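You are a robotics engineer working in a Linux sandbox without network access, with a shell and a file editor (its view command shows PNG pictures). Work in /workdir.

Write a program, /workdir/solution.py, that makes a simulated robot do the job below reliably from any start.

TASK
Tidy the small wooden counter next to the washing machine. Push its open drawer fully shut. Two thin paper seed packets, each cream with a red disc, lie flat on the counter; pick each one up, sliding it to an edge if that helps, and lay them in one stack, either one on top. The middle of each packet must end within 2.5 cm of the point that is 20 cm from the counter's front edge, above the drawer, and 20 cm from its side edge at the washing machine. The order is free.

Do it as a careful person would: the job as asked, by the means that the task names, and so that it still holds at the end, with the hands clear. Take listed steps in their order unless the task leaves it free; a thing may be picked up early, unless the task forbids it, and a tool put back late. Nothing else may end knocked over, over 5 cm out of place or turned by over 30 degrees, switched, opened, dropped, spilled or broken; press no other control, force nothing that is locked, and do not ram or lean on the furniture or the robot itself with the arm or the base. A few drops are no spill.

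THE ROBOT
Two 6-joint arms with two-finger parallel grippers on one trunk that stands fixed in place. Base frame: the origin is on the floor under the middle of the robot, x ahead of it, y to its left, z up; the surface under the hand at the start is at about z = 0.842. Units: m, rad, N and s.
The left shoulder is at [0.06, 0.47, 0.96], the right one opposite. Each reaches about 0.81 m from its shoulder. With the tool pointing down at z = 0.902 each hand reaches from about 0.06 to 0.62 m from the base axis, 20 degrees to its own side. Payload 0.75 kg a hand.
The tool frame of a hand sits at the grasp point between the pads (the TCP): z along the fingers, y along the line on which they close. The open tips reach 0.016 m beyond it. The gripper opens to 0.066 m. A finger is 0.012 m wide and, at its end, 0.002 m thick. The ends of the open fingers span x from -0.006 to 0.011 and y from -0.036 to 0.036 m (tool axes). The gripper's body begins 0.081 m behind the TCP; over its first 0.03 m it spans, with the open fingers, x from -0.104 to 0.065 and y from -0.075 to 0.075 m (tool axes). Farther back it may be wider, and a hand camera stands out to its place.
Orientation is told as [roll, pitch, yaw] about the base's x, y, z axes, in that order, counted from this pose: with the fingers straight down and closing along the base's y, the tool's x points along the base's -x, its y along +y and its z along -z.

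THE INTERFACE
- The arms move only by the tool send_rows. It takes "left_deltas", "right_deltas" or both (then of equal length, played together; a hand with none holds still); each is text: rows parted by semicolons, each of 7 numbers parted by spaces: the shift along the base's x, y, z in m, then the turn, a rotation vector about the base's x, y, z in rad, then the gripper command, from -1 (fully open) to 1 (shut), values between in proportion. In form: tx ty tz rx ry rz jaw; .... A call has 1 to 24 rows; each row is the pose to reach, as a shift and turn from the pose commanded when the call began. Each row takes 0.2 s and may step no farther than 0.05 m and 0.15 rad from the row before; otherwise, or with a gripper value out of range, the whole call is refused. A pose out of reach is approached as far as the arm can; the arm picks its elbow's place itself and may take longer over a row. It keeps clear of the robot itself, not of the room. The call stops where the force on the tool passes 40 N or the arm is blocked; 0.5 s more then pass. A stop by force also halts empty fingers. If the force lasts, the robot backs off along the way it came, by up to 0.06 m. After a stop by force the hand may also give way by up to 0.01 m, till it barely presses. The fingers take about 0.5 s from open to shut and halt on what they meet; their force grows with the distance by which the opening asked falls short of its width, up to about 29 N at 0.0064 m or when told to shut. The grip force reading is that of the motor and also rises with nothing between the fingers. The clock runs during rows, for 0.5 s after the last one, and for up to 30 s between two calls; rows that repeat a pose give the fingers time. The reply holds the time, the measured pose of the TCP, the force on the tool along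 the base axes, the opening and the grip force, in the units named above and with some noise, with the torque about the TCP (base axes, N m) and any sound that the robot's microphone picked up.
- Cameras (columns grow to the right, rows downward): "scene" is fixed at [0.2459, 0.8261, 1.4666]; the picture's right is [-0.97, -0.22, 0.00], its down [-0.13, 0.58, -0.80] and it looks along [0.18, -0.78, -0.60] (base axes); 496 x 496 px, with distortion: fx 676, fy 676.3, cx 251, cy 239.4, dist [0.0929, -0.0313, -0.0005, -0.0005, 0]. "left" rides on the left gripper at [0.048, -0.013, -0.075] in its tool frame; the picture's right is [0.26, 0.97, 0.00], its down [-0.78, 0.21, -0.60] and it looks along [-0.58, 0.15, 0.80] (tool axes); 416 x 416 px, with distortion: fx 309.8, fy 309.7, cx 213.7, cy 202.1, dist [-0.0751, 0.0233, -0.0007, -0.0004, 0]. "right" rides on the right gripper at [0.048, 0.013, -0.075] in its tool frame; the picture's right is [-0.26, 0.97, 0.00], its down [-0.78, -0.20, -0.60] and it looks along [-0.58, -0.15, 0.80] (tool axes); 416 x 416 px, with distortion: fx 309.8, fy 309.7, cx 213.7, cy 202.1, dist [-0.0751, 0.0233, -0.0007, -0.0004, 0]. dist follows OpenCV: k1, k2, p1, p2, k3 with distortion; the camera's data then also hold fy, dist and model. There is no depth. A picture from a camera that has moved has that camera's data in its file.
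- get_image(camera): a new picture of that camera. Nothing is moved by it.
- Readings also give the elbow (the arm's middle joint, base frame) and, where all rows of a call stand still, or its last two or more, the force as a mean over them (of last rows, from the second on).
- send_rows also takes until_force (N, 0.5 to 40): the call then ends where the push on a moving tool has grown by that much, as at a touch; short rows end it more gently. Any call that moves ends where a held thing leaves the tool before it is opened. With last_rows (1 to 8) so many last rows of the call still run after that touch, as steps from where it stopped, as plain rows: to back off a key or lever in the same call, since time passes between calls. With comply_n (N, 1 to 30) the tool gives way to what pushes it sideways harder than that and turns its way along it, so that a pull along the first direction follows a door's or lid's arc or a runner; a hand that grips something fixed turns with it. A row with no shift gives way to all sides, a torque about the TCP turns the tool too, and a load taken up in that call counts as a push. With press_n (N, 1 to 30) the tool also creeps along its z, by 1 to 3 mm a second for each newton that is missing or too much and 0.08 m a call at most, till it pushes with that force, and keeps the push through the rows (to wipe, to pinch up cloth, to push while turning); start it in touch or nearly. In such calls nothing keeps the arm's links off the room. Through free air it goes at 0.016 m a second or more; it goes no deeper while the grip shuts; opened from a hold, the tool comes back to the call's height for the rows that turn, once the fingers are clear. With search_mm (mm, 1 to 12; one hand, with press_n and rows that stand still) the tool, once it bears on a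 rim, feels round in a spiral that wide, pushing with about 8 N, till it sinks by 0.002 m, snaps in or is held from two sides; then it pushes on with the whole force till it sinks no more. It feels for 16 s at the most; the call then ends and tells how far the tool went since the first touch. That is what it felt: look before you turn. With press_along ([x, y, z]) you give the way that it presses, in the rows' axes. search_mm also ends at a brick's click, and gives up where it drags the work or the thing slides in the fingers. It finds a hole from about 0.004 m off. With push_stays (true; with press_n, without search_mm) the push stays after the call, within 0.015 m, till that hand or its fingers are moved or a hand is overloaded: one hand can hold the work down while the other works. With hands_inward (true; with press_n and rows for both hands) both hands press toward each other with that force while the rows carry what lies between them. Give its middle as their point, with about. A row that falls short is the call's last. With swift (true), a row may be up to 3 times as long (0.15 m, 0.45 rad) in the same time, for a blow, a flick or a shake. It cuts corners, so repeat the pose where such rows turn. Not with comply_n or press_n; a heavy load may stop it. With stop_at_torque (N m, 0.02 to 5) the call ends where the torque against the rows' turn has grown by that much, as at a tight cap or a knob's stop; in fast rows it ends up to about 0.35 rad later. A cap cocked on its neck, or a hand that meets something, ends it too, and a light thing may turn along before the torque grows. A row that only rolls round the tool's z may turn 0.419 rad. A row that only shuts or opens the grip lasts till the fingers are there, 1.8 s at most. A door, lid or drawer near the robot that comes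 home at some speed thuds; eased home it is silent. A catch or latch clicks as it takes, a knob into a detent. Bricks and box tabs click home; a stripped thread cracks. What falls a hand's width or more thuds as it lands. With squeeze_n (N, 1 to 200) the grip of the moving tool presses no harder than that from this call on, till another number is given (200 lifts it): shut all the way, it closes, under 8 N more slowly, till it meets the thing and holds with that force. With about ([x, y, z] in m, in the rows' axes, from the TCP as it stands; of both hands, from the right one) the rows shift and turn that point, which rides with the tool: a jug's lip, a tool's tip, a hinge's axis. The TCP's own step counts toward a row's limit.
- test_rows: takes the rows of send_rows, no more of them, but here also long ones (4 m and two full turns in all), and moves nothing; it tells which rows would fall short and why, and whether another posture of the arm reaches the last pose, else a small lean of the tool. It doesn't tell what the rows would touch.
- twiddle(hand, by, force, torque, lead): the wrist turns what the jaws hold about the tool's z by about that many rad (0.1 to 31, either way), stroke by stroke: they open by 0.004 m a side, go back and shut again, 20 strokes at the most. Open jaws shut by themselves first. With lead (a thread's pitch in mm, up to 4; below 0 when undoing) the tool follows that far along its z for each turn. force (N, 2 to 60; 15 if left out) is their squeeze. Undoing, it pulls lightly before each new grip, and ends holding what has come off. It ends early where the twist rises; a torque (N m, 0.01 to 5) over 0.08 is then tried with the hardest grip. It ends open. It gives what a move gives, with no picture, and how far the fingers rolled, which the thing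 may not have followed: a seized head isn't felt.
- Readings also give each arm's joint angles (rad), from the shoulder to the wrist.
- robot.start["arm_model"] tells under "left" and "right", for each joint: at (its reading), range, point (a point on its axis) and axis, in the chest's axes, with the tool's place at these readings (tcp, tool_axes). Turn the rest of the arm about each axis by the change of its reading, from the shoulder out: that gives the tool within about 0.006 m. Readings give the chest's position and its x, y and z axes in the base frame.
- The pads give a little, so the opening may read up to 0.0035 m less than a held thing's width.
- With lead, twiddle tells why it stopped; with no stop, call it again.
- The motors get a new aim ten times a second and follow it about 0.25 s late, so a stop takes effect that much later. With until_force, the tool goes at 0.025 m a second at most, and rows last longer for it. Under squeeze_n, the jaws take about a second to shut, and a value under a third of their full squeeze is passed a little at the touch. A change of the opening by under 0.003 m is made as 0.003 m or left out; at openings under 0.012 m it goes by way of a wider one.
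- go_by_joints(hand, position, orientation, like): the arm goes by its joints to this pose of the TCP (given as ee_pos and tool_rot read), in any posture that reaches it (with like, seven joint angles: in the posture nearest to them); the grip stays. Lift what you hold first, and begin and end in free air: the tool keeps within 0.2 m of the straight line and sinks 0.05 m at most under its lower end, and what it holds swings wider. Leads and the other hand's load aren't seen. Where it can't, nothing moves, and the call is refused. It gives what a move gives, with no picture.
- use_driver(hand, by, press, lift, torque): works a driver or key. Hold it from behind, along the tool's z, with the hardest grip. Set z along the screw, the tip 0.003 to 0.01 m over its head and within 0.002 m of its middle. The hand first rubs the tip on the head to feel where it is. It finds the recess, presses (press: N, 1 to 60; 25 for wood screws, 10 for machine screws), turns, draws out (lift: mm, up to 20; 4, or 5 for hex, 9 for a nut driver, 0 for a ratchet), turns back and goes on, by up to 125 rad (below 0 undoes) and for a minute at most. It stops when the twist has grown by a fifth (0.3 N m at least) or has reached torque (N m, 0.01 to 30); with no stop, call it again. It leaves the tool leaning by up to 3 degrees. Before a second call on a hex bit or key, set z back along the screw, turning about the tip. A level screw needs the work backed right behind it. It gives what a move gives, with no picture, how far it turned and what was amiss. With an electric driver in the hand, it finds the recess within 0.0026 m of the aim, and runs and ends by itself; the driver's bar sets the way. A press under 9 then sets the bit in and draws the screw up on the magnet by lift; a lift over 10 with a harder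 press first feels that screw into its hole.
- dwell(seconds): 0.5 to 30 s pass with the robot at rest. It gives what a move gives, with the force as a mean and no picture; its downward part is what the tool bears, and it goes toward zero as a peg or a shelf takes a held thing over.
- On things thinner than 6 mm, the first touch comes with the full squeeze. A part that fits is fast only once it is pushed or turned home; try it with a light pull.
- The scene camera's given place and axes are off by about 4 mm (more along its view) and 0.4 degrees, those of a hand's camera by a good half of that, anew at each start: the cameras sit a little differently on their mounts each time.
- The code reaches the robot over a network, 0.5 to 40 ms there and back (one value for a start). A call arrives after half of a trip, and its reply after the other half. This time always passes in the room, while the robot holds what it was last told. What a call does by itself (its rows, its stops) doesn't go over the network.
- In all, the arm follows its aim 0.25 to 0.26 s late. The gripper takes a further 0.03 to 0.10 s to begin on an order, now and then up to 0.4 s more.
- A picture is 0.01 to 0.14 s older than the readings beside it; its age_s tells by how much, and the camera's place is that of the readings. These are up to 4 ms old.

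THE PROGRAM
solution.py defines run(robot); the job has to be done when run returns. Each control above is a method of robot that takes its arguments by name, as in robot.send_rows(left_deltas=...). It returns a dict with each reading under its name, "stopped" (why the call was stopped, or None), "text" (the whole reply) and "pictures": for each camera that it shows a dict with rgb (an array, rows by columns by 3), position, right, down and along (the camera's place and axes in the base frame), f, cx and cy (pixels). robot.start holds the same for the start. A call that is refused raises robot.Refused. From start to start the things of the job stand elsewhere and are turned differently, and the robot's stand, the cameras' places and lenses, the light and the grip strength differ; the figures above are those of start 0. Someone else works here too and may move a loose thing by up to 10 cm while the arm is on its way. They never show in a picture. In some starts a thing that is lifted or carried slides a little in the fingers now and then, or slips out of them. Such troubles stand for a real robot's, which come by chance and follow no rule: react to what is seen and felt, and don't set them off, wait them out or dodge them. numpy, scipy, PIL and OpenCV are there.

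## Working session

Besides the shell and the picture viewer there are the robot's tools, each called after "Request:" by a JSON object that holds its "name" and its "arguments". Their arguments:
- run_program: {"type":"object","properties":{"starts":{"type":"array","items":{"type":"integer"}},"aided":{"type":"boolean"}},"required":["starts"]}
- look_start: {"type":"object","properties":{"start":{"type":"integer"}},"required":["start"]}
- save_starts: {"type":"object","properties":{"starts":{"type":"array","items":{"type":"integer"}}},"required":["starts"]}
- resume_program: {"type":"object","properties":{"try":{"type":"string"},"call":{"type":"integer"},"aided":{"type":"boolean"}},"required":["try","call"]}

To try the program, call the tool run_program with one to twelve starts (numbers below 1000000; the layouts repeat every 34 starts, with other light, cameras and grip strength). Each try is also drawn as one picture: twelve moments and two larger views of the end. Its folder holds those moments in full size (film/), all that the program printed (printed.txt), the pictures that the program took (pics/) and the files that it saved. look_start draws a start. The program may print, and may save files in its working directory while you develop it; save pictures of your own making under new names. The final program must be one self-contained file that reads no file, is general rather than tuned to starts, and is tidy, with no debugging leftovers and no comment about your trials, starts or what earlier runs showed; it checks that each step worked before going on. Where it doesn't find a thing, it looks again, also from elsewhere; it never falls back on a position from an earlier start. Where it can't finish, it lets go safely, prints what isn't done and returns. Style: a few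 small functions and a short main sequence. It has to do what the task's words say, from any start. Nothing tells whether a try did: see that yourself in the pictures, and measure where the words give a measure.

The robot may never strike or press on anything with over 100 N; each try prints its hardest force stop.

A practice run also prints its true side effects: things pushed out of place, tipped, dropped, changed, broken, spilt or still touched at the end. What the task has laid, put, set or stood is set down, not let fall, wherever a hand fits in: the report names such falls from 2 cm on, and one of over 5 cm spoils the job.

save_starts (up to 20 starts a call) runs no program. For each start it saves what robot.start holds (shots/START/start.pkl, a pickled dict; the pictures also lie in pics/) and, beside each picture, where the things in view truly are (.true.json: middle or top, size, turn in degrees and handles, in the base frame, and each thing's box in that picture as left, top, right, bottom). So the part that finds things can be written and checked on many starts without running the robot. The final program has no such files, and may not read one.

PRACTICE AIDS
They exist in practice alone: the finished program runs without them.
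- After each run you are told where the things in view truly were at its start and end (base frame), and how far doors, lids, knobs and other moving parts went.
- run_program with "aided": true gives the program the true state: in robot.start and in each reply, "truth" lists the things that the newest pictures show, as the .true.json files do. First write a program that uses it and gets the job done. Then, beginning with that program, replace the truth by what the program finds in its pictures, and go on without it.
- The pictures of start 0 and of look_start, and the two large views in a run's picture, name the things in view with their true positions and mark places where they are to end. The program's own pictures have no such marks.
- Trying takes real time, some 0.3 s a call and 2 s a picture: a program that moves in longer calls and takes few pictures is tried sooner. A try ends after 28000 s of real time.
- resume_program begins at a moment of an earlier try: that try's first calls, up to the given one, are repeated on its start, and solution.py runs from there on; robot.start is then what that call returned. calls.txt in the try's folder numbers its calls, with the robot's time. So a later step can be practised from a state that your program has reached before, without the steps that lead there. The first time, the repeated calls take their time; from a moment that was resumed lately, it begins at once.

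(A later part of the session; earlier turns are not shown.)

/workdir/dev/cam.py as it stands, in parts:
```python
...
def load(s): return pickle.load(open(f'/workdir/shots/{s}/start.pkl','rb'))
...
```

```bash
cd /workdir && cat dev/act.py && cat dev/dbg.py && cat dev/sum.py
```

```text
# ---------------------------------------------------------------- moving

DOWN = np.diag([-1.0, 1.0, -1.0])   # tool axes with the fingers straight down
TIP = 0.016                         # fingertips beyond the TCP
OPEN, SHUT = -1.0, 1.0
JOINTS = [0, 1, 3, 4, 5, 6]         # the third joint of the readings is a dummy
PLAY = np.array([3, 16, 9, 4, 3, 4]) / 1000     # how far friction makes each joint trail its command (rad)
PRESS = dict(press_n=4, press_along=[0, 0, -1])

GOAL = np.array([0.20, -0.20, PAPER])
OVERHANG = 0.032
GRIP_DEPTH = 0.026


class Trouble(Exception):
    """The job cannot go on."""


def aim(heading, dip, roll):
    """Tool axes for fingers that point toward heading and dip below level (degrees)."""
    heading, dip, roll = np.radians([heading, dip - 90, roll])
    return turn("z", heading) @ turn("y", dip) @ DOWN @ turn("z", roll)


class Arm:
    """One arm, moved in straight lines by the place of its shut fingertips."""

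    def __init__(self, robot, side):
        self.robot, self.side, self.mirror = robot, side, 1 if side == "left" else -1
        model = robot.start["arm_model"][side]
        self.zero, self.pivots, self.axes = (np.array(model[key])[JOINTS] for key in ("at", "point", "axis"))
        self.tool, self.slack, self.jaw = np.array(model["tcp"]), np.zeros(6), OPEN
        self.bias, self.sight = np.zeros(3), 0.003
        self.read(robot.start)

    def read(self, reply):
        self.rot = turn("xyz", reply[self.side + "_tool_rot"]) @ DOWN
        self.tip = reply[self.side + "_ee_pos"] + TIP * self.rot[:, 2]
        self.joints = np.array(reply[self.side + "_joint angles"])[JOINTS]
        self.opening = reply[self.side + "_opening"]

    def jacobian(self, joints):
        rot, shift, pivots, axes = np.eye(3), np.zeros(3), [], []
        for pivot, axis, angle in zip(self.pivots, self.axes, joints - self.zero):
            pivots.append(rot @ pivot + shift)
            axes.append(rot @ axis)
            step = Rotation.from_rotvec(axis * angle).as_matrix()
            rot, shift = rot @ step, shift + rot @ (pivot - step @ pivot)
        return np.vstack([np.cross(axes, rot @ self.tool + shift - pivots).T, np.transpose(axes)])

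    def way_to(self, tip, rot):
        """Shift of the TCP and rotation vector from here to a pose."""
        return np.r_[tip - self.tip - TIP * (rot - self.rot)[:, 2], Rotation.from_matrix(rot @ self.rot.T).as_rotvec()]

    def rows_along(self, step, count, play):
        """Rows of equal steps, with an extra one that takes up the play wherever a joint reverses."""
        rows, joints = [np.zeros(6)], self.joints
        for _ in range(count):
            jacobian = self.jacobian(joints)
            change = np.linalg.solve(jacobian.T @ jacobian + 1e-4 * np.eye(6), jacobian.T @ step)
            slack = np.clip(self.slack + change / 0.001, -1, 1)
            if abs(slack - self.slack).max() > 0.3:
                rows.append(rows[-1] + jacobian @ (play * (slack - self.slack)))
                self.slack = slack
            rows.append(rows[-1] + step)
            joints = joints + change
        return rows[1:25]

    def send(self, rows, **options):
        """Play rows; False if the call was stopped."""
        text = "; ".join(" ".join(f"{value:.5f}" for value in (*row, self.jaw)) for row in rows)
        reply = self.robot.send_rows(**{self.side + "_deltas": text}, **options)
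        self.read(reply)
        if reply["stopped"]:
            self.slack = np.zeros(6)
        return not reply["stopped"]

    def move(self, tip, rot, step=0.03, **options):
        """Go to a pose, by step metres a row; False if stopped on the way."""
        way = self.way_to(tip, rot)
        count = max(np.linalg.norm(way[:3]) / step, np.linalg.norm(way[3:]) / min(10 * step, 0.12), 0.1)
        calls = int(np.ceil(count / 18))
        count, play = int(np.ceil(count / calls)), 0 if "press_n" in options else PLAY
        return all(self.send(self.rows_along(self.way_to(tip, rot) / (count * left), count, play), **options)
                   for left in range(calls, 0, -1))

    def reach(self, tip, rot, step=0.03, within=0.003, **options):
        """Move, and correct what the soft joints leave over."""
        for _ in range(4):
            if not self.move(tip, rot, step, **options):
                return False
            if np.linalg.norm(self.tip - tip) < within:
                break
        return np.linalg.norm(self.tip - tip) < 0.01

    def grip(self, jaw):
        self.jaw = jaw
        self.send([np.zeros(6)] * 3)

    def aim(self, heading, dip):
        """Tool axes with one finger above the other and the camera on the arm's own side."""
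        return aim(heading, dip, 90 * self.mirror)

    def park(self):
        """Rise clear of the counter and draw back out of the scene camera's way."""
        if self.tip[2] < TOP_Z + 0.07:
            self.move(np.r_[self.tip[:2], TOP_Z + 0.09], self.rot)
        self.move(np.array([0.24, 0.19 * self.mirror, TOP_Z + 0.11]), self.aim(-50 * self.mirror, 52), 0.04)


def look(robot, camera):
    return View(robot.get_image(camera=camera)["pictures"][camera])


def apart(a, b):
    return np.linalg.norm((a - b)[:2])


def skew(packet, counter):
    """Angle from the counter's depth to the packet's length, either end first."""
    return (yaw_of(counter.rot.T @ packet.rot) + np.pi / 2) % np.pi - np.pi / 2


# ---------------------------------------------------------------- the job

def shut_drawer(robot, arm):
    drawer = find_front(look(robot, "scene"), True)
    start = drawer.corner + drawer.rot @ [-0.045, -0.17, -0.08]

    def pose(travel):
        tip = start + travel * drawer.rot[:, 0]
        return tip, aim(np.degrees(yaw_of(drawer.rot)), np.interp(tip[0], [0.26, 0.38], [82, 45]), 0)

    arm.jaw = SHUT
    arm.move(pose(0)[0] + 0.17 * UP, pose(0)[1])
    arm.move(*pose(0), 0.015)
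    for travel in np.arange(0.034, 0.3, 0.034):
        if not arm.move(*pose(travel), 0.002):
            break
    home = arm.tip
    arm.move(home - 0.06 * drawer.rot[:, 0] + 0.02 * UP, arm.rot, 0.015)
    arm.move(arm.tip + 0.17 * UP, arm.rot)
    arm.jaw = OPEN
    arm.park()
    return home


def locate(robot, arm, place, heading, dip, back):
    """Hover by a packet and return its middle as the hand's camera sees it, or None if it is gone."""
    rot = arm.aim(heading, dip)
    hover = place + turn("z", np.radians(heading)) @ [-back, 0, 0.06]
    arm.jaw = OPEN
    arm.move(hover + 0.03 * UP, rot, 0.04)
    arm.reach(hover, rot, within=0.008)
    seen = [p.pos for p in find_packets(look(robot, arm.side), free=True) if np.linalg.norm(p.pos - place) < 0.05]
    return min(seen, key=lambda pos: apart(pos, place), default=None)


def slide(robot, arm, packet, target, spin):
    expected = packet.pos + arm.bias
    distance = apart(expected, np.array([0.06, 0.47 * arm.mirror, 0]))
    heading = -arm.mirror * np.interp(distance, [0.58, 0.70], [0, 32])
    middle = locate(robot, arm, expected, heading, 45, 0.02)
    if middle is None:
        return
    note("bias", ((middle - packet.pos) * 1000).round(), "was", (arm.bias * 1000).round())
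    arm.bias = (middle - packet.pos) * [1, 1, 0]
    if apart(middle, expected) > 0.015:
        return
    rot = arm.aim(heading, np.interp(distance, [0.66, 0.76], [50, 40]))
    arm.jaw = SHUT
    arm.move(middle + 0.033 * UP, rot, 0.015)
    arm.reach(middle + 0.011 * UP, rot, 0.008, within=0.005)
    arm.send([np.zeros(6)] * 6, **PRESS)
    arm.bias[2], arm.sight = arm.tip[2] - packet.pos[2], arm.tip[2] - middle[2]
    note("bias touch", round(arm.bias[2] * 1000, 1), "sight", round(arm.sight * 1000, 1))
    end = arm.tip + (target - packet.pos) * (1 - 0.004 / apart(target, packet.pos))
    rot = turn("z", spin) @ arm.rot
    for _ in range(3):
        arm.move(np.r_[end[:2], arm.tip[2]], rot, 0.006, **PRESS)
        if apart(arm.tip, end) < 0.002:
            break
    arm.slack[1] = 1
    arm.move(arm.tip + 0.03 * UP, arm.rot, 0.008)


def carry(robot, arm, packet, counter, goal):
    heading = np.degrees(yaw_of(counter.rot) + skew(packet, counter))
    middle = locate(robot, arm, packet.pos + arm.bias, heading, 25, 0.05)
    if middle is None:
        return False
    note("bias grasp", ((middle - packet.pos) * 1000).round())
    along, rot = turn("z", np.radians(heading))[:, 0], arm.aim(heading, 25)
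    bite = middle - (HALF[0] - GRIP_DEPTH) * along + (0.008 + arm.sight) * UP
    arm.move(bite - 0.036 * along + 0.035 * UP, rot, 0.015)
    arm.reach(bite - 0.036 * along, rot, 0.01)
    arm.reach(bite, rot, 0.006)
    arm.grip(SHUT)
    state(robot, arm, "gripped")
    if arm.opening < 0.0005:
        arm.grip(OPEN)
        arm.move(bite - 0.04 * along, rot, 0.01)
        return False
    along, heading = counter.rot[:, 0], np.degrees(yaw_of(counter.rot))
    rest = goal + arm.bias - (HALF[0] - GRIP_DEPTH + 0.004) * along
    held = (arm.move(bite + 0.035 * along + 0.042 * UP, arm.aim(heading, 24), 0.01)
            and arm.move(rest + 0.008 * along + 0.056 * UP, arm.aim(heading, 24), 0.02)
            and arm.reach(rest + 0.022 * UP, arm.aim(heading, 42), 0.006))
    held = held and arm.opening > 0.0005
    arm.grip(0.0)
    state(robot, arm, "opened")
    arm.move(arm.tip - 0.05 * along + 0.012 * UP, arm.rot, 0.01)
    return held


def stack_packets(robot, left, right, counter):
    goal = counter.corner + counter.rot @ GOAL
    laid = 0
    for _ in range(12):
        packets = sorted(find_packets(look(robot, "scene")), key=lambda p: apart(p.pos, goal))
        loose = [p for p in packets if apart(p.pos, goal) > 0.035]
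        placed = packets[:len(packets) - len(loose)]
        note("survey", laid, [((p.pos - goal)[:2] * 1000).round().astype(int).tolist() + [round(np.degrees(skew(p, counter))), round(p.support, 2)] for p in packets])
        if placed and apart(placed[0].pos, goal) > 0.012:
            slide(robot, left, placed[0], goal, 0)
        elif loose:
            packet = min(loose, key=lambda p: apart(p.pos, goal) - 0.1 * (((p.pos - counter.corner) @ counter.rot)[0] < 0.03))
            depth, side, _ = (packet.pos - counter.corner) @ counter.rot
            if depth < HALF[0] - OVERHANG + 0.008:
                laid += carry(robot, left, packet, counter, goal)
            else:
                brink = counter.corner + counter.rot @ [HALF[0] - OVERHANG, np.clip(side, -0.27, -0.14), PAPER]
                slide(robot, left, packet, brink, -skew(packet, counter))
        else:
            return
        left.park()


def run(robot):
    left, right = Arm(robot, "left"), Arm(robot, "right")
    right.park()
    left.park()
    home = shut_drawer(robot, left)
    counter = find_front(look(robot, "scene"), False)
    left.bias[0] = (home - counter.corner) @ counter.rot[:, 0] - 0.002
    note("counter", counter.corner, np.degrees(yaw_of(counter.rot)), "home", home - counter.corner)
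    stack_packets(robot, left, right, counter)


# ---- development hooks
import pickle, sys, traceback
np.set_printoptions(precision=4, suppress=True, linewidth=250)
_LOG, _PICS, _N = [], [], [0]
def note(*a):
    _LOG.append(" ".join(str(x) for x in a))
def _who():
    return ">".join(f"{f.name}:{f.lineno}" for f in traceback.extract_stack()[:-2] if f.name not in ("move", "reach", "<genexpr>", "send", "run", "<module>", "_run", "_send", "_look") and "solution" in f.filename)[-34:]
class _Spy:
    def __init__(s, robot):
        s.robot, s.start, s.Refused = robot, robot.start, robot.Refused
    def send_rows(s, **kw):
        r = s.robot.send_rows(**kw); _N[0] += 1
        side = "left" if "left_deltas" in kw else "right"
        rows = kw[side + "_deltas"].split(";")
        R = turn("xyz", r[side + "_tool_rot"]) @ DOWN; z = R[:, 2]; tip = r[side + "_ee_pos"] + TIP * z
        heard = [l for l in r["text"].split("\n") if l.startswith("heard")]
        note(f"{_N[0]:3d} {r['time']:6.1f} {side[0]} {_who():34s} n={len(rows):2d} tip={tip} h={np.degrees(np.arctan2(z[1], z[0])):.0f} d={np.degrees(np.arcsin(-z[2])):.0f}",
             f"F={np.round(r[side + '_contact_force']).astype(int)} o={r[side + '_opening']} g={r[side + '_gripper_force']:.0f} q={np.round(r[side + '_joint angles'], 2)[[3, 4, 5]]}", *heard, (r["stopped"] or "")[:150])
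        return r
    def get_image(s, camera):
        r = s.robot.get_image(camera=camera); _N[0] += 1
        t = r.get("truth") or []
        t = t["things"] if isinstance(t, dict) else t
        note(f"{_N[0]:3d} image {camera}", *[f"{x['centre']} z={[c[2] for c in x['own_corners']]} open={x.get('lies_open')}" for x in t if x["name"] == "seed packet"])
        return r
_run = run
def run(robot):
    try:
        _run(_Spy(robot))
    finally:
        open("log.txt", "w").write("\n".join(_LOG) + "\n")
_fp = find_packets
def find_packets(view, free=False):
    out = _fp(view, free)
    note("    found", *[f"{p.pos} yaw={np.degrees(yaw_of(p.rot)):.0f} s={p.support:.2f}" for p in out])
    return out

def state(robot, arm, tag):
    if not robot.start.get("truth"): return
    t = robot.robot.get_image(camera="scene")["truth"]; t = t["things"] if isinstance(t, dict) else t; _N[0] += 1
    for x in t:
        if x["name"] == "seed packet" and apart(np.array(x["centre"]), arm.tip) < 0.06:
            c = np.array(x["own_corners"]); note("note", tag, "tip", arm.tip, "mid", x["centre"], "far", c[:2].mean(0), "near", c[2:].mean(0), x["lies_open"])
_MOVES = []
_ra, _se = Arm.rows_along, Arm.send
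def _rows_along(self, step, count, play):
    s0, q0, p0, R0 = self.slack.copy(), self.joints.copy(), self.tip - TIP * self.rot[:, 2], self.rot
    rows = _ra(self, step, count, play)
    self._pend = dict(s0=s0, s1=self.slack.copy(), q0=q0, p=p0 + step[:3] * count, R=Rotation.from_rotvec(step[3:] * count).as_matrix() @ R0, play=play, count=count, n=len(rows), side=self.side, way=step * count)
    return rows
def _send(self, rows, **o):
    ok = _se(self, rows, **o); m = self.__dict__.pop("_pend", None)
    if m:
        e = np.r_[self.tip - TIP * self.rot[:, 2] - m["p"], Rotation.from_matrix(self.rot @ m["R"].T).as_rotvec()]
        _MOVES.append(dict(m, q1=self.joints, e=e, eq=np.linalg.solve(self.jacobian(self.joints), e), ok=ok)); pickle.dump(_MOVES, open("moves.pkl", "wb"))
    return ok
Arm.rows_along, Arm.send = _rows_along, _send
import sys,glob,re
# usage: sum.py run  -> compact story of each start
for f in sorted(glob.glob(f'/workdir/runs/{sys.argv[1]}_start*/log.txt'),key=lambda f:int(re.search(r'start(\d+)',f).group(1))):
    if len(sys.argv)>2 and re.search(r'start(\d+)',f).group(1) not in sys.argv[2:]: continue
    print('==',f.split('/')[-2])
    for l in open(f):
        l=l.rstrip().replace('np.float64','')
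        if l.startswith(('survey','counter','bias','note')): print('  ',l[:200])
        elif 'stopped' in l or 'heard' in l: print('  ',re.sub(r' +',' ',re.sub(r' q=\[[^]]*\]','',l))[:230])
```

```bash
cd /workdir && python3 dev/sum.py 016 | cut -c1-210; ls runs | tail -12; ls runs/016_start11
```

```text
== 016_start2
    13 45.0 l shut_drawer:355 n=22 tip=[0.4253 0.1962 0.7713] h=-1 d=46 F=[-11 6 5] o=0.0003 g=1 stopped in row 22 (left hand): the force on the tool passed its limit at 52 N (the readings are from after the st
   counter [0.4211 0.3691 0.855 ] 0.5 home [ 0.0042 -0.1729 -0.0837]
   survey 0 [[-90, 108, -1, (1.0)], [-100, -130, -4, (0.88)]]
   bias [-2.  1. -2.] was [1. 0. 0.]
   bias touch 0.5 sight 2.8
   survey 0 [[-100, -130, -4, (0.88)], [-187, 57, 1, (0.75)]]
   bias grasp [-2.  2. -3.]
   note gripped tip [0.4139 0.2285 0.8619] mid [0.439, 0.229, 0.86] far [0.484 0.231 0.855] near [0.3965 0.228  0.8705] 1.0
   note opened tip [0.5978 0.1738 0.879 ] mid [0.621, 0.175, 0.866] far [0.6655 0.175  0.855 ] near [0.5775 0.174  0.875 ] 1.0
   survey 1 [[0, 3, 1, (1.0)], [-100, -130, -4, (0.88)]]
   bias [-1. -0. -3.] was [-2.  1.  0.]
   bias touch -0.3 sight 3.0
   survey 1 [[0, 3, 1, (1.0)], [-186, -72, 0, (0.76)]]
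   bias grasp [-0.  1. -4.]
   note gripped tip [0.4185 0.0992 0.8625] mid [0.442, 0.099, 0.861] far [0.486 0.101 0.855] near [0.3985 0.0985 0.872 ] 1.0
   note opened tip [0.5998 0.1702 0.8795] mid [0.621, 0.174, 0.856] far [0.6655 0.176  0.855 ] near [0.5755 0.173  0.855 ] 1.0
   note opened tip [0.5998 0.1702 0.8795] mid [0.62, 0.172, 0.867] far [0.664 0.174 0.855] near [0.577  0.169  0.8775] 1.0
   survey 2 [[-1, 1, 2, (0.83)]]
== 016_start5
    14 44.4 l shut_drawer:355 n=18 tip=[0.4753 0.2009 0.7738] h=-0 d=45 F=[-10 4 5] o=0.0 g=0 stopped in row 18 (left hand): the force on the tool passed its limit at 40 N (the readings are from after the stop)
   counter [0.4737 0.374  0.855 ] 0.0 home [ 0.0016 -0.1731 -0.0812]
   survey 0 [[-88, 110, 0, (0.82)], [-98, -132, -3, (0.98)]]
   bias [-4. -8. -8.] was [-0.  0.  0.]
   bias touch 1.0 sight 8.8
   survey 0 [[-98, -132, -3, (0.99)], [-188, 56, 1, (0.65)]]
   bias grasp [-1. -7. -7.]
   note gripped tip [0.4644 0.2226 0.8637] mid [0.487, 0.23, 0.86] far [0.532 0.23  0.855] near [0.4445 0.23   0.8725] 1.0
   note opened tip [0.6469 0.1665 0.8785] mid [0.669, 0.172, 0.866] far [0.712 0.171 0.855] near [0.6245 0.174  0.8755] 1.0
   survey 1 [[1, 2, -1, (0.82)], [-98, -132, -3, (0.98)]]
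   bias [-5. -6. -9.] was [-4. -8.  1.]
   bias touch 0.2 sight 9.1
   survey 1 [[1, 2, -1, (0.84)], [-189, -72, 0, (0.69)]]
   bias grasp [-1. -7. -8.]
   note gripped tip [0.4652 0.0933 0.8642] mid [0.489, 0.102, 0.86] far [0.533 0.101 0.855] near [0.446  0.103  0.8725] 1.0
   note opened tip [0.6466 0.169  0.8794] mid [0.671, 0.174, 0.856] far [0.7155 0.172  0.855 ] near [0.6255 0.176  0.855 ] 1.0
   note opened tip [0.6466 0.169  0.8794] mid [0.667, 0.178, 0.866] far [0.711  0.178  0.8555] near [0.6235 0.178  0.8775] 0.99
   survey 2 [[-1, 8, 0, (0.64)]]
== 016_start6
    14 43.8 l shut_drawer:355 n=17 tip=[0.4662 0.1601 0.7717] h=0 d=46 F=[ 2 -6 -3] o=0.0 g=0 stopped in row 11 (left hand): the force on the tool passed its limit at 40 N (the readings are from after the stop)
   counter [0.481 0.334 0.855] 0.0 home [-0.0148 -0.1739 -0.0833]
   survey 0 [[-89, 110, -1, (0.97)], [-101, -132, -4, (0.97)]]
   bias [-18. -25.  -3.] was [-17.   0.   0.]
   survey 0 [[-89, 110, -1, (0.97)], [-101, -132, -4, (0.97)]]
   bias [-18. -24.  -4.] was [-18. -25.  -0.]
   bias touch 2.2 sight 5.9
   survey 0 [[-101, -132, -4, (0.97)], [-187, 58, 1, (0.71)]]
   bias grasp [-23. -21. -13.]
   note gripped tip [0.4522 0.1699 0.8555] mid [0.488, 0.178, 0.859] far [0.5325 0.179  0.855 ] near [0.4445 0.178  0.8685] 1.0
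   note opened tip [0.6428 0.1107 0.879 ] mid [0.672, 0.122, 0.863] far [0.7165 0.123  0.855 ] near [0.628 0.122 0.871] 1.0
   survey 1 [[2, 1, 0, (0.98)], [-101, -132, -4, (0.98)]]
   bias [-15. -20.   2.] was [-18. -24.   2.]
   bias touch 7.3 sight 5.0
   survey 1 [[2, 1, 0, (0.98)], [-183, -69, 1, (0.7)]]
   bias grasp [-20. -22. -10.]
   note gripped tip [0.4584 0.0435 0.8593] mid [0.492, 0.053, 0.859] far [0.5365 0.053  0.855 ] near [0.449 0.052 0.87 ] 1.0
   note opened tip [0.6436 0.114  0.8846] mid [0.672, 0.122, 0.856] far [0.7165 0.123  0.855 ] near [0.6265 0.121  0.8555] 1.0
   note opened tip [0.6436 0.114  0.8846] mid [0.671, 0.124, 0.867] far [0.714  0.125  0.8555] near [0.6265 0.123  0.878 ] 1.0
   survey 2 [[0, 4, -1, (0.66)]]
== 016_start8
    13 44.3 l shut_drawer:355 n=22 tip=[0.4678 0.2254 0.7752] h=1 d=45 F=[-31 13 15] o=0.0 g=25 heard: thud
    14 45.2 l shut_drawer:355 n=10 tip=[0.4674 0.2248 0.7743] h=1 d=46 F=[-11 4 5] o=0.0003 g=1 stopped in row 3 (left hand): the force on the tool passed its limit at 52 N (the readings are from after the stop
   counter [0.4607 0.3975 0.855 ] 0.5 home [ 0.0067 -0.1727 -0.0807]
   survey 0 [[-90, 107, -1, (0.89)], [-98, -138, -3, (0.98)]]
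   bias [  7. -37.  -1.] was [3. 0. 0.]
   survey 0 [[-90, 107, -1, (0.89)], [-98, -138, -3, (0.99)]]
   bias [  7. -36.  -2.] was [  7. -37.  -0.]
   bias touch 2.6 sight 4.2
   survey 0 [[-98, -138, -3, (0.99)], [-188, 57, 0, (0.69)]]
   bias grasp [  2. -33.  -7.]
   note gripped tip [0.4567 0.2217 0.8586] mid [0.488, 0.233, 0.86] far [0.532 0.233 0.855] near [0.4445 0.233  0.8715] 1.0
   note opened tip [0.6468 0.1642 0.8822] mid [0.673, 0.177, 0.867] far [0.7165 0.178  0.855 ] near [0.6295 0.176  0.877 ] 1.0
   survey 1 [[4, 4, 1, (0.97)], [-98, -138, -3, (0.99)]]
   bias [  4. -31.  -1.] was [  7. -36.   3.]
   bias touch 3.5 sight 4.3
   survey 1 [[4, 4, 1, (0.98)], [-185, -70, 1, (0.73)]]
   bias grasp [  2. -32.  -7.]
   note gripped tip [0.4619 0.0959 0.8617] mid [0.491, 0.109, 0.862] far [0.5355 0.109  0.855 ] near [0.4485 0.108  0.874 ] 1.0
   note opened tip [0.644  0.1698 0.8822] mid [0.672, 0.177, 0.856] far [0.7165 0.178  0.855 ] near [0.6265 0.177  0.855 ] 1.0
   note opened tip [0.644  0.1698 0.8822] mid [0.667, 0.182, 0.868] far [0.7105 0.181  0.8555] near [0.6235 0.183  0.879 ] 1.0
   survey 2 [[-2, 9, -2, (0.66)]]
== 016_start9
    14 46.5 l shut_drawer:355 n=11 tip=[0.4343 0.1411 0.7725] h=0 d=46 F=[0 0 0] o=0.0 g=0 stopped in row 5 (left hand): the force on the tool passed its limit at 40 N (the readings are from after the stop); th
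   counter [0.4259 0.315  0.855 ] 0.0 home [ 0.0084 -0.1739 -0.0825]
   survey 0 [[-89, 108, -1, (1.0)], [-99, -133, -3, (1.0)]]
   bias [-2. 12. -4.] was [6. 0. 0.]
   bias touch 0.3 sight 4.0
   survey 0 [[-99, -133, -3, (1.0)], [-190, 58, 0, (0.78)]]
   bias grasp [4. 7. 2.]
   note gripped tip [0.4231 0.1792 0.8686] mid [0.438, 0.18, 0.86] far [0.4825 0.181  0.855 ] near [0.3955 0.179  0.872 ] 1.0
   note opened tip [0.6006 0.1272 0.8795] mid [0.617, 0.124, 0.866] far [0.6605 0.125  0.855 ] near [0.573  0.124  0.8765] 1.0
   survey 1 [[-4, 2, 0, (1.0)], [-99, -133, -3, (1.0)]]
   bias [-2. 14. -7.] was [-2. 12.  0.]
   bias touch -2.3 sight 4.7
   survey 1 [[-4, 2, 0, (1.0)], [-188, -72, -1, (0.78)]]
   bias grasp [ 4. 10.  0.]
   note gripped tip [0.42   0.0553 0.8658] mid [0.438, 0.05, 0.859] far [0.4825 0.049  0.855 ] near [0.395  0.0515 0.869 ] 1.0
   note opened tip [0.5995 0.1303 0.8765] mid [0.616, 0.125, 0.856] far [0.661 0.125 0.855] near [0.571 0.125 0.855] 1.0
   note opened tip [0.5995 0.1303 0.8765] mid [0.618, 0.124, 0.864] far [0.6625 0.123  0.855 ] near [0.5745 0.125  0.8725] 1.0
   survey 2 [[-1, 1, -1, (0.9)]]
== 016_start10
    15 47.1 l shut_drawer:355 n=13 tip=[0.4166 0.1641 0.7733] h=1 d=46 F=[1 0 0] o=0.0 g=0 stopped in row 13 (left hand): the force on the tool passed its limit at 41 N (the readings are from after the stop); t
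   counter [0.4173 0.337  0.855 ] 0.0 home [-0.0007 -0.1729 -0.0817]
   survey 0 [[-90, 109, 0, (0.99)], [-100, -134, -3, (1.0)]]
   bias [ -1. -38.   0.] was [-3.  0.  0.]
   survey 0 [[-90, 109, -1, (0.99)], [-100, -134, -3, (1.0)]]
   bias [  2. -36.   4.] was [ -1. -38.   0.]
   bias touch 6.0 sight 2.1
   survey 0 [[-100, -134, -3, (1.0)], [-187, 57, 0, (0.74)]]
   bias grasp [ -4. -46.   2.]
   note gripped tip [0.4084 0.1452 0.8684] mid [0.442, 0.18, 0.861] far [0.4865 0.181  0.855 ] near [0.399  0.18   0.8735] 1.0
   note opened tip [0.5945 0.1015 0.8836] mid [0.624, 0.127, 0.864] far [0.6685 0.125  0.855 ] near [0.58  0.129 0.871] 1.0
   survey 1 [[4, 6, -2, (0.98)], [-100, -134, -3, (0.99)]]
   bias [ -2. -28.   2.] was [  2. -36.   6.]
   bias touch 6.3 sight 3.8
   survey 1 [[4, 6, -2, (0.99)], [-184, -69, 4, (0.74)]]
   bias grasp [ -4. -43.   7.]
   note gripped tip [0.412  0.0229 0.8773] mid [0.448, 0.057, 0.863] far [0.4915 0.06   0.855 ] near [0.4055 0.0545 0.8765] 1.0
   note opened tip [0.5919 0.1095 0.8835] mid [0.624, 0.127, 0.856] far [0.6685 0.124  0.855 ] near [0.579 0.129 0.855] 1.0
   note opened tip [0.5919 0.1095 0.8835] mid [0.623, 0.135, 0.863] far [0.6675 0.134  0.8555] near [0.5785 0.1365 0.8705] 1.0
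   survey 2 [[3, 16, -2, (0.71)]]
   bias [ -5. -29.   8.] was [ -2. -28.   6.]
   bias touch 5.4 sight -2.9
   survey 2 [[-3, 0, 0, (0.78)]]
== 016_start11
    14 46.4 l shut_drawer:355 n=23 tip=[0.4268 0.1408 0.773 ] h=0 d=46 F=[-2 2 1] o=0.0 g=0 stopped in row 23 (left hand): the force on the tool passed its limit at 40 N (the readings are from after the stop); 
   counter [0.4234 0.3112 0.855 ] 0.5 home [ 0.0034 -0.1704 -0.082 ]
   survey 0 [[-90, 107, -1, (0.98)], [-102, -136, -3, (0.8)]]
   bias [-4.  6.  1.] was [-0.  0.  0.]
   bias touch 3.3 sight 2.2
   survey 0 [[-102, -136, -3, (0.79)], [-188, 57, 1, (0.73)]]
   bias grasp [-4. -2.  4.]
   note gripped tip [0.4151 0.1656 0.8701] mid [0.44, 0.181, 0.86] far [0.4845 0.182  0.855 ] near [0.3975 0.18   0.8715] 1.0
   note opened tip [0.5983 0.1199 0.8811] mid [0.623, 0.127, 0.864] far [0.667 0.125 0.855] near [0.579  0.128  0.8715] 1.0
   survey 1 [[3, 3, -3, (0.93)], [-102, -136, -3, (0.78)]]
   bias [-6. 13.  0.] was [-4.  6.  3.]
   bias touch 2.5 sight 2.4
   survey 1 [[3, 3, -3, (0.92)], [-186, -72, 0, (0.72)]]
   bias grasp [-5.  1.  5.]
   note gripped tip [0.4159 0.0399 0.8723] mid [0.443, 0.054, 0.86] far [0.487 0.056 0.855] near [0.4005 0.053  0.8725] 1.0
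   note opened tip [0.5955 0.1266 0.8799] mid [0.622, 0.127, 0.856] far [0.667 0.125 0.855] near [0.5775 0.129  0.855 ] 1.0
   note opened tip [0.5955 0.1266 0.8799] mid [0.619, 0.135, 0.863] far [0.6635 0.135  0.8555] near [0.575  0.135  0.8715] 1.0
   survey 2 [[0, 12, -1, (0.66)]]
== 016_start12
    13 45.6 l shut_drawer:355 n=24 tip=[0.426 0.1409 0.774 ] h=-1 d=45 F=[ 2 -4 0] o=0.0 g=0 heard: thud stopped in row 24 (left hand): the force on the tool passed its limit at 40 N (the readings are from afte
   counter [0.4278 0.317  0.855 ] 0.0 home [-0.0019 -0.1761 -0.081 ]
   survey 0 [[-91, 109, -1, (1.0)], [-100, -131, -4, (1.0)]]
   bias [-11.   9.  -5.] was [-4.  0.  0.]
   bias touch -0.9 sight 4.4
   survey 0 [[-100, -130, -4, (1.0)], [-188, 59, 0, (0.75)]]
   bias grasp [-10.  14.  -9.]
   note gripped tip [0.4118 0.1885 0.8591] mid [0.44, 0.179, 0.858] far [0.485 0.179 0.855] near [0.3965 0.178  0.867 ] 1.0
   note opened tip [0.5949 0.126  0.8789] mid [0.623, 0.122, 0.865] far [0.6675 0.125  0.855 ] near [0.5795 0.12   0.873 ] 1.0
   survey 1 [[3, 1, 2, (0.99)], [-100, -130, -4, (1.0)]]
   bias [-9.  7. -3.] was [-11.   9.  -1.]
   bias touch 1.3 sight 4.6
   survey 1 [[3, 1, 2, (0.99)], [-186, -72, -1, (0.76)]]
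   bias grasp [ -9.  12. -10.]
   note gripped tip [0.414  0.0536 0.8595] mid [0.441, 0.046, 0.859] far [0.485 0.046 0.855] near [0.397  0.045  0.8685] 1.0
   note opened tip [0.5941 0.1243 0.8776] mid [0.625, 0.122, 0.856] far [0.6695 0.1255 0.855 ] near [0.58  0.119 0.855] 1.0
   note opened tip [0.5941 0.1243 0.8776] mid [0.62, 0.121, 0.865] far [0.6645 0.123  0.8555] near [0.5765 0.119  0.873 ] 1.0
   survey 2 [[0, 0, 3, (0.87)]]
013_start7
013_start8
014_start5
015_start5
016_start10
016_start11
016_start12
016_start2
016_start5
016_start6
016_start8
016_start9
calls.txt
film
film.png
log.txt
moves.pkl
pics
printed.txt
solution.py
```

```bash
cd /workdir && ls; ls shots | head -3; cat shots/0/pics/*scene*.true.json | head -c 3000; echo; cat runs/016_start11/printed.txt | head; cat runs/016_start11/calls.txt | head -20
```

```text
__pycache__
dev
mk.sh
pics
runs
shots
solution.py
start0
0
1
10
{"time_s": 0.0, "things": [{"name": "soap cupboard drawer", "centre": [0.47, 0.03, 0.735], "handles": [[0.287, 0.03, 0.755]], "moves": "slides", "axis": [-1.0, 0.0, 0.0], "now": 0.12, "shut_open": [0.0, 0.336], "box": [174, 158, 350, 499]}, {"name": "seed packet", "centre": [0.53, 0.28, 0.856], "corners": [[0.575, 0.249, 0.855], [0.576, 0.309, 0.855], [0.486, 0.311, 0.855], [0.485, 0.251, 0.855]], "top_z": 0.856, "own_corners": [[0.575, 0.249, 0.855], [0.576, 0.309, 0.855], [0.486, 0.311, 0.855], [0.485, 0.251, 0.855]], "lies_open": 1.0, "box": [78, 324, 165, 372]}, {"name": "folding top", "top": [0.65, 0.03, 0.855], "size": [0.64, 0.4], "yaw": -90.0}, {"name": "seed packet", "centre": [0.52, 0.04, 0.856], "corners": [[0.567, 0.067, 0.855], [0.477, 0.072, 0.855], [0.473, 0.013, 0.855], [0.563, 0.008, 0.855]], "top_z": 0.856, "own_corners": [[0.563, 0.008, 0.855], [0.567, 0.067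, 0.855], [0.477, 0.072, 0.855], [0.473, 0.013, 0.855]], "lies_open": 1.0, "box": [152, 220, 222, 253]}, {"name": "laundry soap bar", "centre": [0.371, -0.009, 0.724], "size": [0.08, 0.055, 0.035], "yaw": -94.0, "tilt": 0, "foot_top_z": [0.707, 0.742], "box": [265, 270, 309, 317]}, {"name": "laundry soap bar", "centre": [0.37, -0.105, 0.724], "size": [0.08, 0.055, 0.035], "yaw": -86.0, "tilt": 0, "foot_top_z": [0.707, 0.742], "box": [280, 238, 315, 276]}, {"name": "laundry soap bar", "centre": [0.369, 0.087, 0.724], "size": [0.08, 0.055, 0.035], "yaw": -86.0, "tilt": 0, "foot_top_z": [0.707, 0.742], "box": [257, 309, 298, 363]}, {"name": "laundry soap bar", "centre": [0.371, 0.281, 0.724], "size": [0.08, 0.055, 0.035], "yaw": -88.0, "tilt": 0, "foot_top_z": [0.707, 0.742], "box": [228, 404, 273, 434]}, {"name": "laundry soap bar", "centre": [0.371, 0.183, 0.724], "size": [0.08, 0.055, 0.035], "yaw": -88.0, "tilt": 0, "foot_top_z": [0.707, 0.742], "box": [239, 352, 286, 414]}, {"name": "second peg jaw", "centre": [0.657, -0.168, 0.869], "handles": [[0.667, -0.14, 0.87]], "moves": "turns", "axis": [-0.94, 0.34, 0.0], "pivot": [0.657, -0.168, 0.865], "now": -0.0, "shut_open": [0.0, 9.0], "box": [141, 142, 162, 153]}, {"name": "washing machine start button", "centre": [0.334, 0.445, 0.76], "handles": [[0.332, 0.445, 0.76]], "moves": "slides", "axis": [1.0, 0.0, 0.0], "now": -0.0, "shut_open": [0.0, 0.002]}, {"name": "third peg jaw", "centre": [0.689, -0.147, 0.869], "handles": [[0.683, -0.176, 0.87]], "moves": "turns", "axis": [0.98, -0.2, 0.0], "pivot": [0.689, -0.147, 0.865], "now": -0.0, "shut_open": [0.0, 9.0], "box": [127, 145, 140, 152]}, {"name": "seventh peg jaw", "centre": [0.696, -0.2, 0.869], "handles": [[0.68, -0.226, 0.87]], "moves": "turns", "axis": [0.84, -0.54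, 0.0], "pivot": [0.696, -0.201, 0.865], "now": -0.0, "shut_open": [0.0, 9.0], "box": [116, 132, 151, 148]}, {"name": "wooden clothes peg", "centre": [0.695, -0.202, 0.862], "size": [0.072, 0.01, 0.006], "yaw": 57.0, "tilt": 0, "foot_top_z": [0.859, 0.865], "box": [116, 136, 152, 151]}, {"name": "sixth peg j
1 3.0 s send_rows
2 6.1 s send_rows
3 9.2 s send_rows
4 12.1 s send_rows
5 12.1 s get_image
6 15.7 s send_rows
7 18.7 s send_rows
8 21.8 s send_rows
9 26.0 s send_rows
10 30.3 s send_rows
11 33.9 s send_rows
12 36.8 s send_rows
13 40.8 s send_rows
14 46.4 s send_rows
15 48.1 s send_rows
16 50.3 s send_rows
17 53.4 s send_rows
18 56.2 s send_rows
19 56.2 s get_image
20 56.5 s get_image
```

View /workdir/runs/016_start11/film.png

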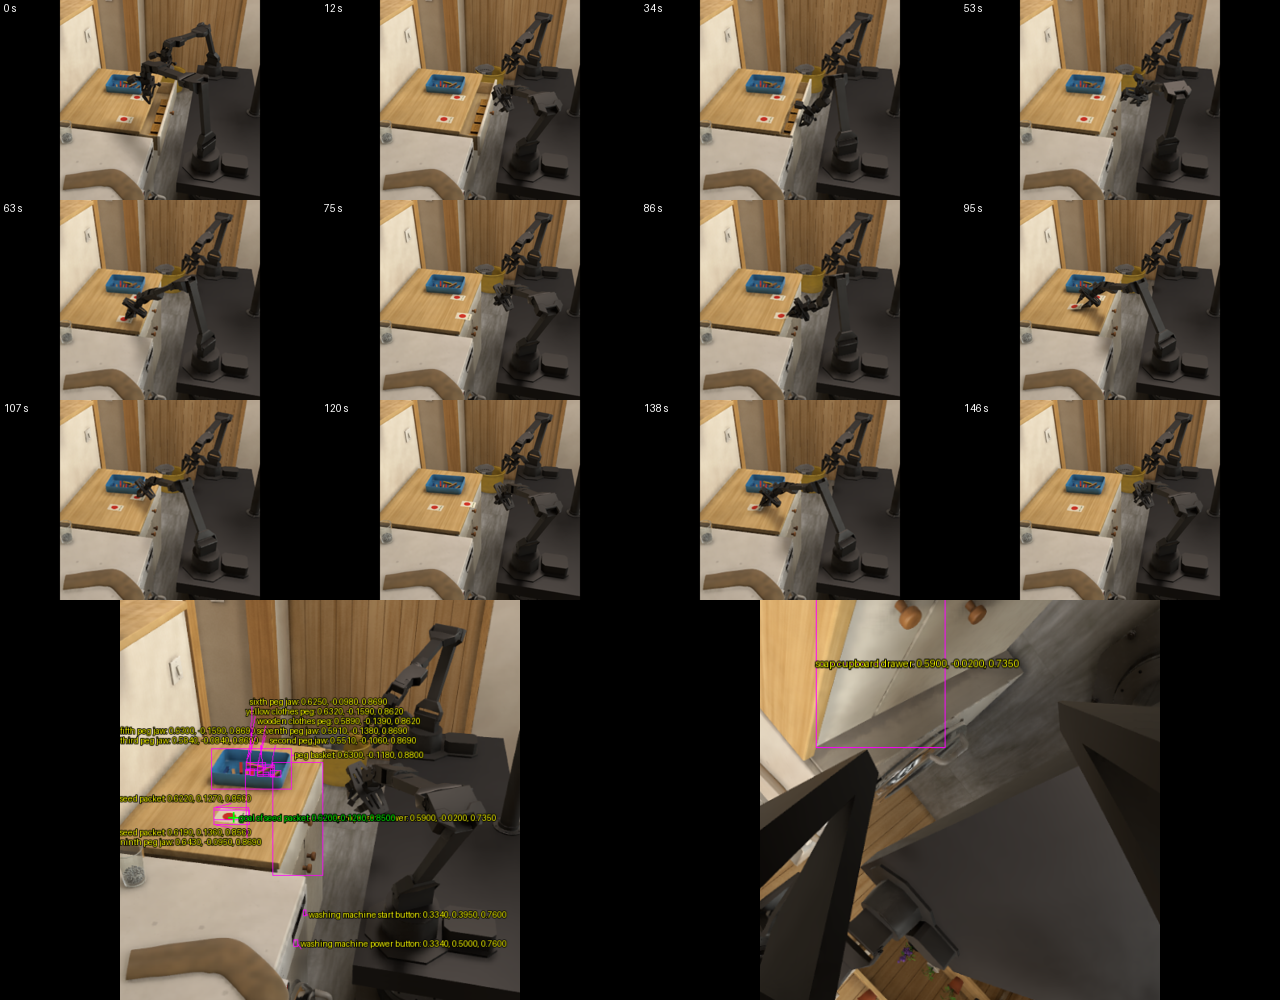

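```bash
cd /workdir && cat > dev/lay.py <<'E'
import json,glob,numpy as np,collections
seen=collections.OrderedDict()
for s in range(74):
    f=glob.glob(f'shots/{s}/pics/*scene*.true.json')
    if not f: continue
    t=json.load(open(f[0]))['things']
    top=[x for x in t if x['name']=='folding top'][0]
    c=np.array([top['top'][0]-top['size'][1]/2, top['top'][1]+top['size'][0]/2])
    P=sorted([tuple(np.round((np.array(x['centre'][:2])-c)*1000).astype(int)) for x in t if x['name']=='seed packet'])
    b=[(tuple(np.round((np.array(x['centre'][:2])-c)*1000).astype(int)),x['yaw'],x['size']) for x in t if 'basket' in x['name'] and 'peg' in x['name']]
    d=[x['now'] for x in t if 'drawer' in x['name'] and 'soap' in x['name']]
    if s<34: print(s,c.round(3),top['size'],top['yaw'],[list(map(int,p)) for p in P],d,[(list(map(int,x[0])),x[1]) for x in b], sorted({x['name'] for x in t if 'centre' in x and x['centre'][2]>0.85 and 'peg' not in x['name'] and 'packet' not in x['name'] and abs(x['centre'][1]-top['top'][1])<0.33 and x['centre'][0]<0.9}))
E
python3 dev/lay.py
cat > dev/play.py <<'E'
import pickle,glob,sys,numpy as np
np.set_printoptions(precision=2,suppress=True,linewidth=200)
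M=[m for f in glob.glob(f'runs/{sys.argv[1]}_start*/moves.pkl') for m in pickle.load(open(f,'rb'))]
M=[m for m in M if m['ok'] and np.ndim(m['play']) and m['side']=='left']
print(len(M))
for small in (True,False):
  S=[m for m in M if (np.linalg.norm(m['way'][:3])<0.012)==small]
  ds=np.array([m['s1']-m['s0'] for m in S]); eq=np.array([m['eq'] for m in S])*1000
  print('small' if small else 'large',len(S))
  for j in range(6):
    k=abs(ds[:,j])>0.5
    g=np.median(eq[k,j]/ds[k,j]) if k.any() else 0
    print(j,'n',k.sum(),'over per slack',round(g,2),'play',S[0]['play'][j]*1000,'rms rev',eq[k,j].std().round(2),'rms same',eq[~k,j].std().round(2),'mean same',eq[~k,j].mean().round(2))
E
python3 dev/play.py 016
```

```text
0 [0.45 0.35] [0.64, 0.4] -90.0 [[70, -310], [80, -70]] [0.12] [] []
1 [0.5  0.35] [0.64, 0.4] -90.0 [[70, -310], [80, -70]] [0.12] [] []
2 [0.45 0.35] [0.64, 0.4] -90.0 [[70, -309], [80, -70]] [0.12] [] []
3 [0.45 0.3 ] [0.64, 0.4] -90.0 [[70, -310], [80, -70]] [0.12] [] []
4 [0.45 0.35] [0.64, 0.4] -90.0 [[70, -310], [80, -70]] [0.12] [([95, -530], -87.0)] []
5 [0.5  0.35] [0.64, 0.4] -90.0 [[70, -310], [80, -70]] [0.12] [] []
6 [0.5 0.3] [0.64, 0.4] -90.0 [[70, -310], [80, -70]] [0.12] [([66, -530], -87.0)] []
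7 [0.45 0.3 ] [0.64, 0.4] -90.0 [[70, -310], [80, -70]] [0.12] [] []
8 [0.5  0.35] [0.64, 0.4] -90.0 [[70, -310], [80, -70]] [0.12] [] []
9 [0.45 0.3 ] [0.64, 0.4] -90.0 [[70, -310], [80, -70]] [0.12] [] []
10 [0.45 0.3 ] [0.64, 0.4] -90.0 [[70, -310], [80, -70]] [0.12] [] []
11 [0.45 0.3 ] [0.64, 0.4] -90.0 [[68, -310], [80, -70]] [0.12] [] []
12 [0.45 0.3 ] [0.64, 0.4] -90.0 [[70, -310], [80, -70]] [0.12] [] []
13 [0.45 0.3 ] [0.64, 0.4] -90.0 [[70, -310], [80, -70]] [0.12] [] []
14 [0.45 0.3 ] [0.64, 0.4] -90.0 [[70, -310], [80, -70]] [0.12] [] []
15 [0.5 0.3] [0.64, 0.4] -90.0 [[70, -310], [80, -70]] [0.12] [([69, -530], -87.0)] []
16 [0.45 0.3 ] [0.64, 0.4] -90.0 [[70, -310], [80, -70]] [0.12] [] []
17 [0.5 0.3] [0.64, 0.4] -90.0 [[70, -310], [80, -70]] [0.12] [] []
18 [0.5  0.35] [0.64, 0.4] -90.0 [[70, -310], [80, -70]] [0.12] [([100, -530], -87.0)] []
19 [0.45 0.3 ] [0.64, 0.4] -90.0 [[70, -310], [80, -70]] [0.12] [([62, -530], -87.0)] []
20 [0.45 0.3 ] [0.64, 0.4] -90.0 [[70, -310], [80, -70]] [0.12] [] []
21 [0.45 0.35] [0.64, 0.4] -90.0 [[70, -310], [80, -70]] [0.12] [] []
22 [0.5  0.35] [0.64, 0.4] -90.0 [[70, -310], [80, -70]] [0.12] [] []
23 [0.45 0.3 ] [0.64, 0.4] -90.0 [[70, -310], [80, -70]] [0.12] [] []
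24 [0.45 0.35] [0.64, 0.4] -90.0 [[70, -310], [80, -70]] [0.12] [] []
25 [0.5  0.35] [0.64, 0.4] -90.0 [[70, -310], [80, -70]] [0.12] [] []
26 [0.45 0.3 ] [0.64, 0.4] -90.0 [[70, -310], [80, -70]] [0.12] [] []
27 [0.45 0.35] [0.64, 0.4] -90.0 [[70, -310], [80, -70]] [0.12] [([217, -530], -87.0)] []
28 [0.45 0.3 ] [0.64, 0.4] -90.0 [[70, -310], [80, -70]] [0.12] [([68, -530], -87.0)] []
29 [0.45 0.3 ] [0.64, 0.4] -90.0 [[70, -310], [80, -70]] [0.12] [] []
30 [0.5 0.3] [0.64, 0.4] -90.0 [[70, -310], [80, -70]] [0.12] [([116, -530], -87.0)] []
31 [0.45 0.3 ] [0.64, 0.4] -90.0 [[70, -310], [80, -70]] [0.12] [] []
32 [0.5 0.3] [0.64, 0.4] -90.0 [[70, -310], [80, -70]] [0.12] [] []
33 [0.45 0.35] [0.64, 0.4] -90.0 [[70, -310], [80, -70]] [0.12] [([138, -530], -87.0)] []
427
small 10
0 n 3 over per slack 0.6 play 3.0 rms rev 2.25 rms same 0.74 mean same -0.32
1 n 2 over per slack -4.91 play 16.0 rms rev 1.19 rms same 2.76 mean same 0.38
2 n 7 over per slack 0.83 play 9.0 rms rev 6.32 rms same 2.36 mean same -2.01
3 n 5 over per slack 2.86 play 4.0 rms rev 6.54 rms same 8.5 mean same 3.39
4 n 3 over per slack -1.92 play 3.0 rms rev 2.63 rms same 2.52 mean same 0.23
5 n 5 over per slack 3.24 play 4.0 rms rev 5.49 rms same 9.23 mean same -1.17
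large 417
0 n 143 over per slack -0.06 play 3.0 rms rev 10.32 rms same 9.38 mean same -1.58
1 n 128 over per slack -2.78 play 16.0 rms rev 7.78 rms same 11.64 mean same -0.58
2 n 277 over per slack -1.34 play 9.0 rms rev 16.04 rms same 9.2 mean same -4.04
3 n 178 over per slack 0.2 play 4.0 rms rev 23.88 rms same 32.88 mean same 16.61
4 n 180 over per slack -1.09 play 3.0 rms rev 9.74 rms same 18.39 mean same 9.06
5 n 165 over per slack -1.11 play 4.0 rms rev 12.37 rms same 35.96 mean same -16.05
```

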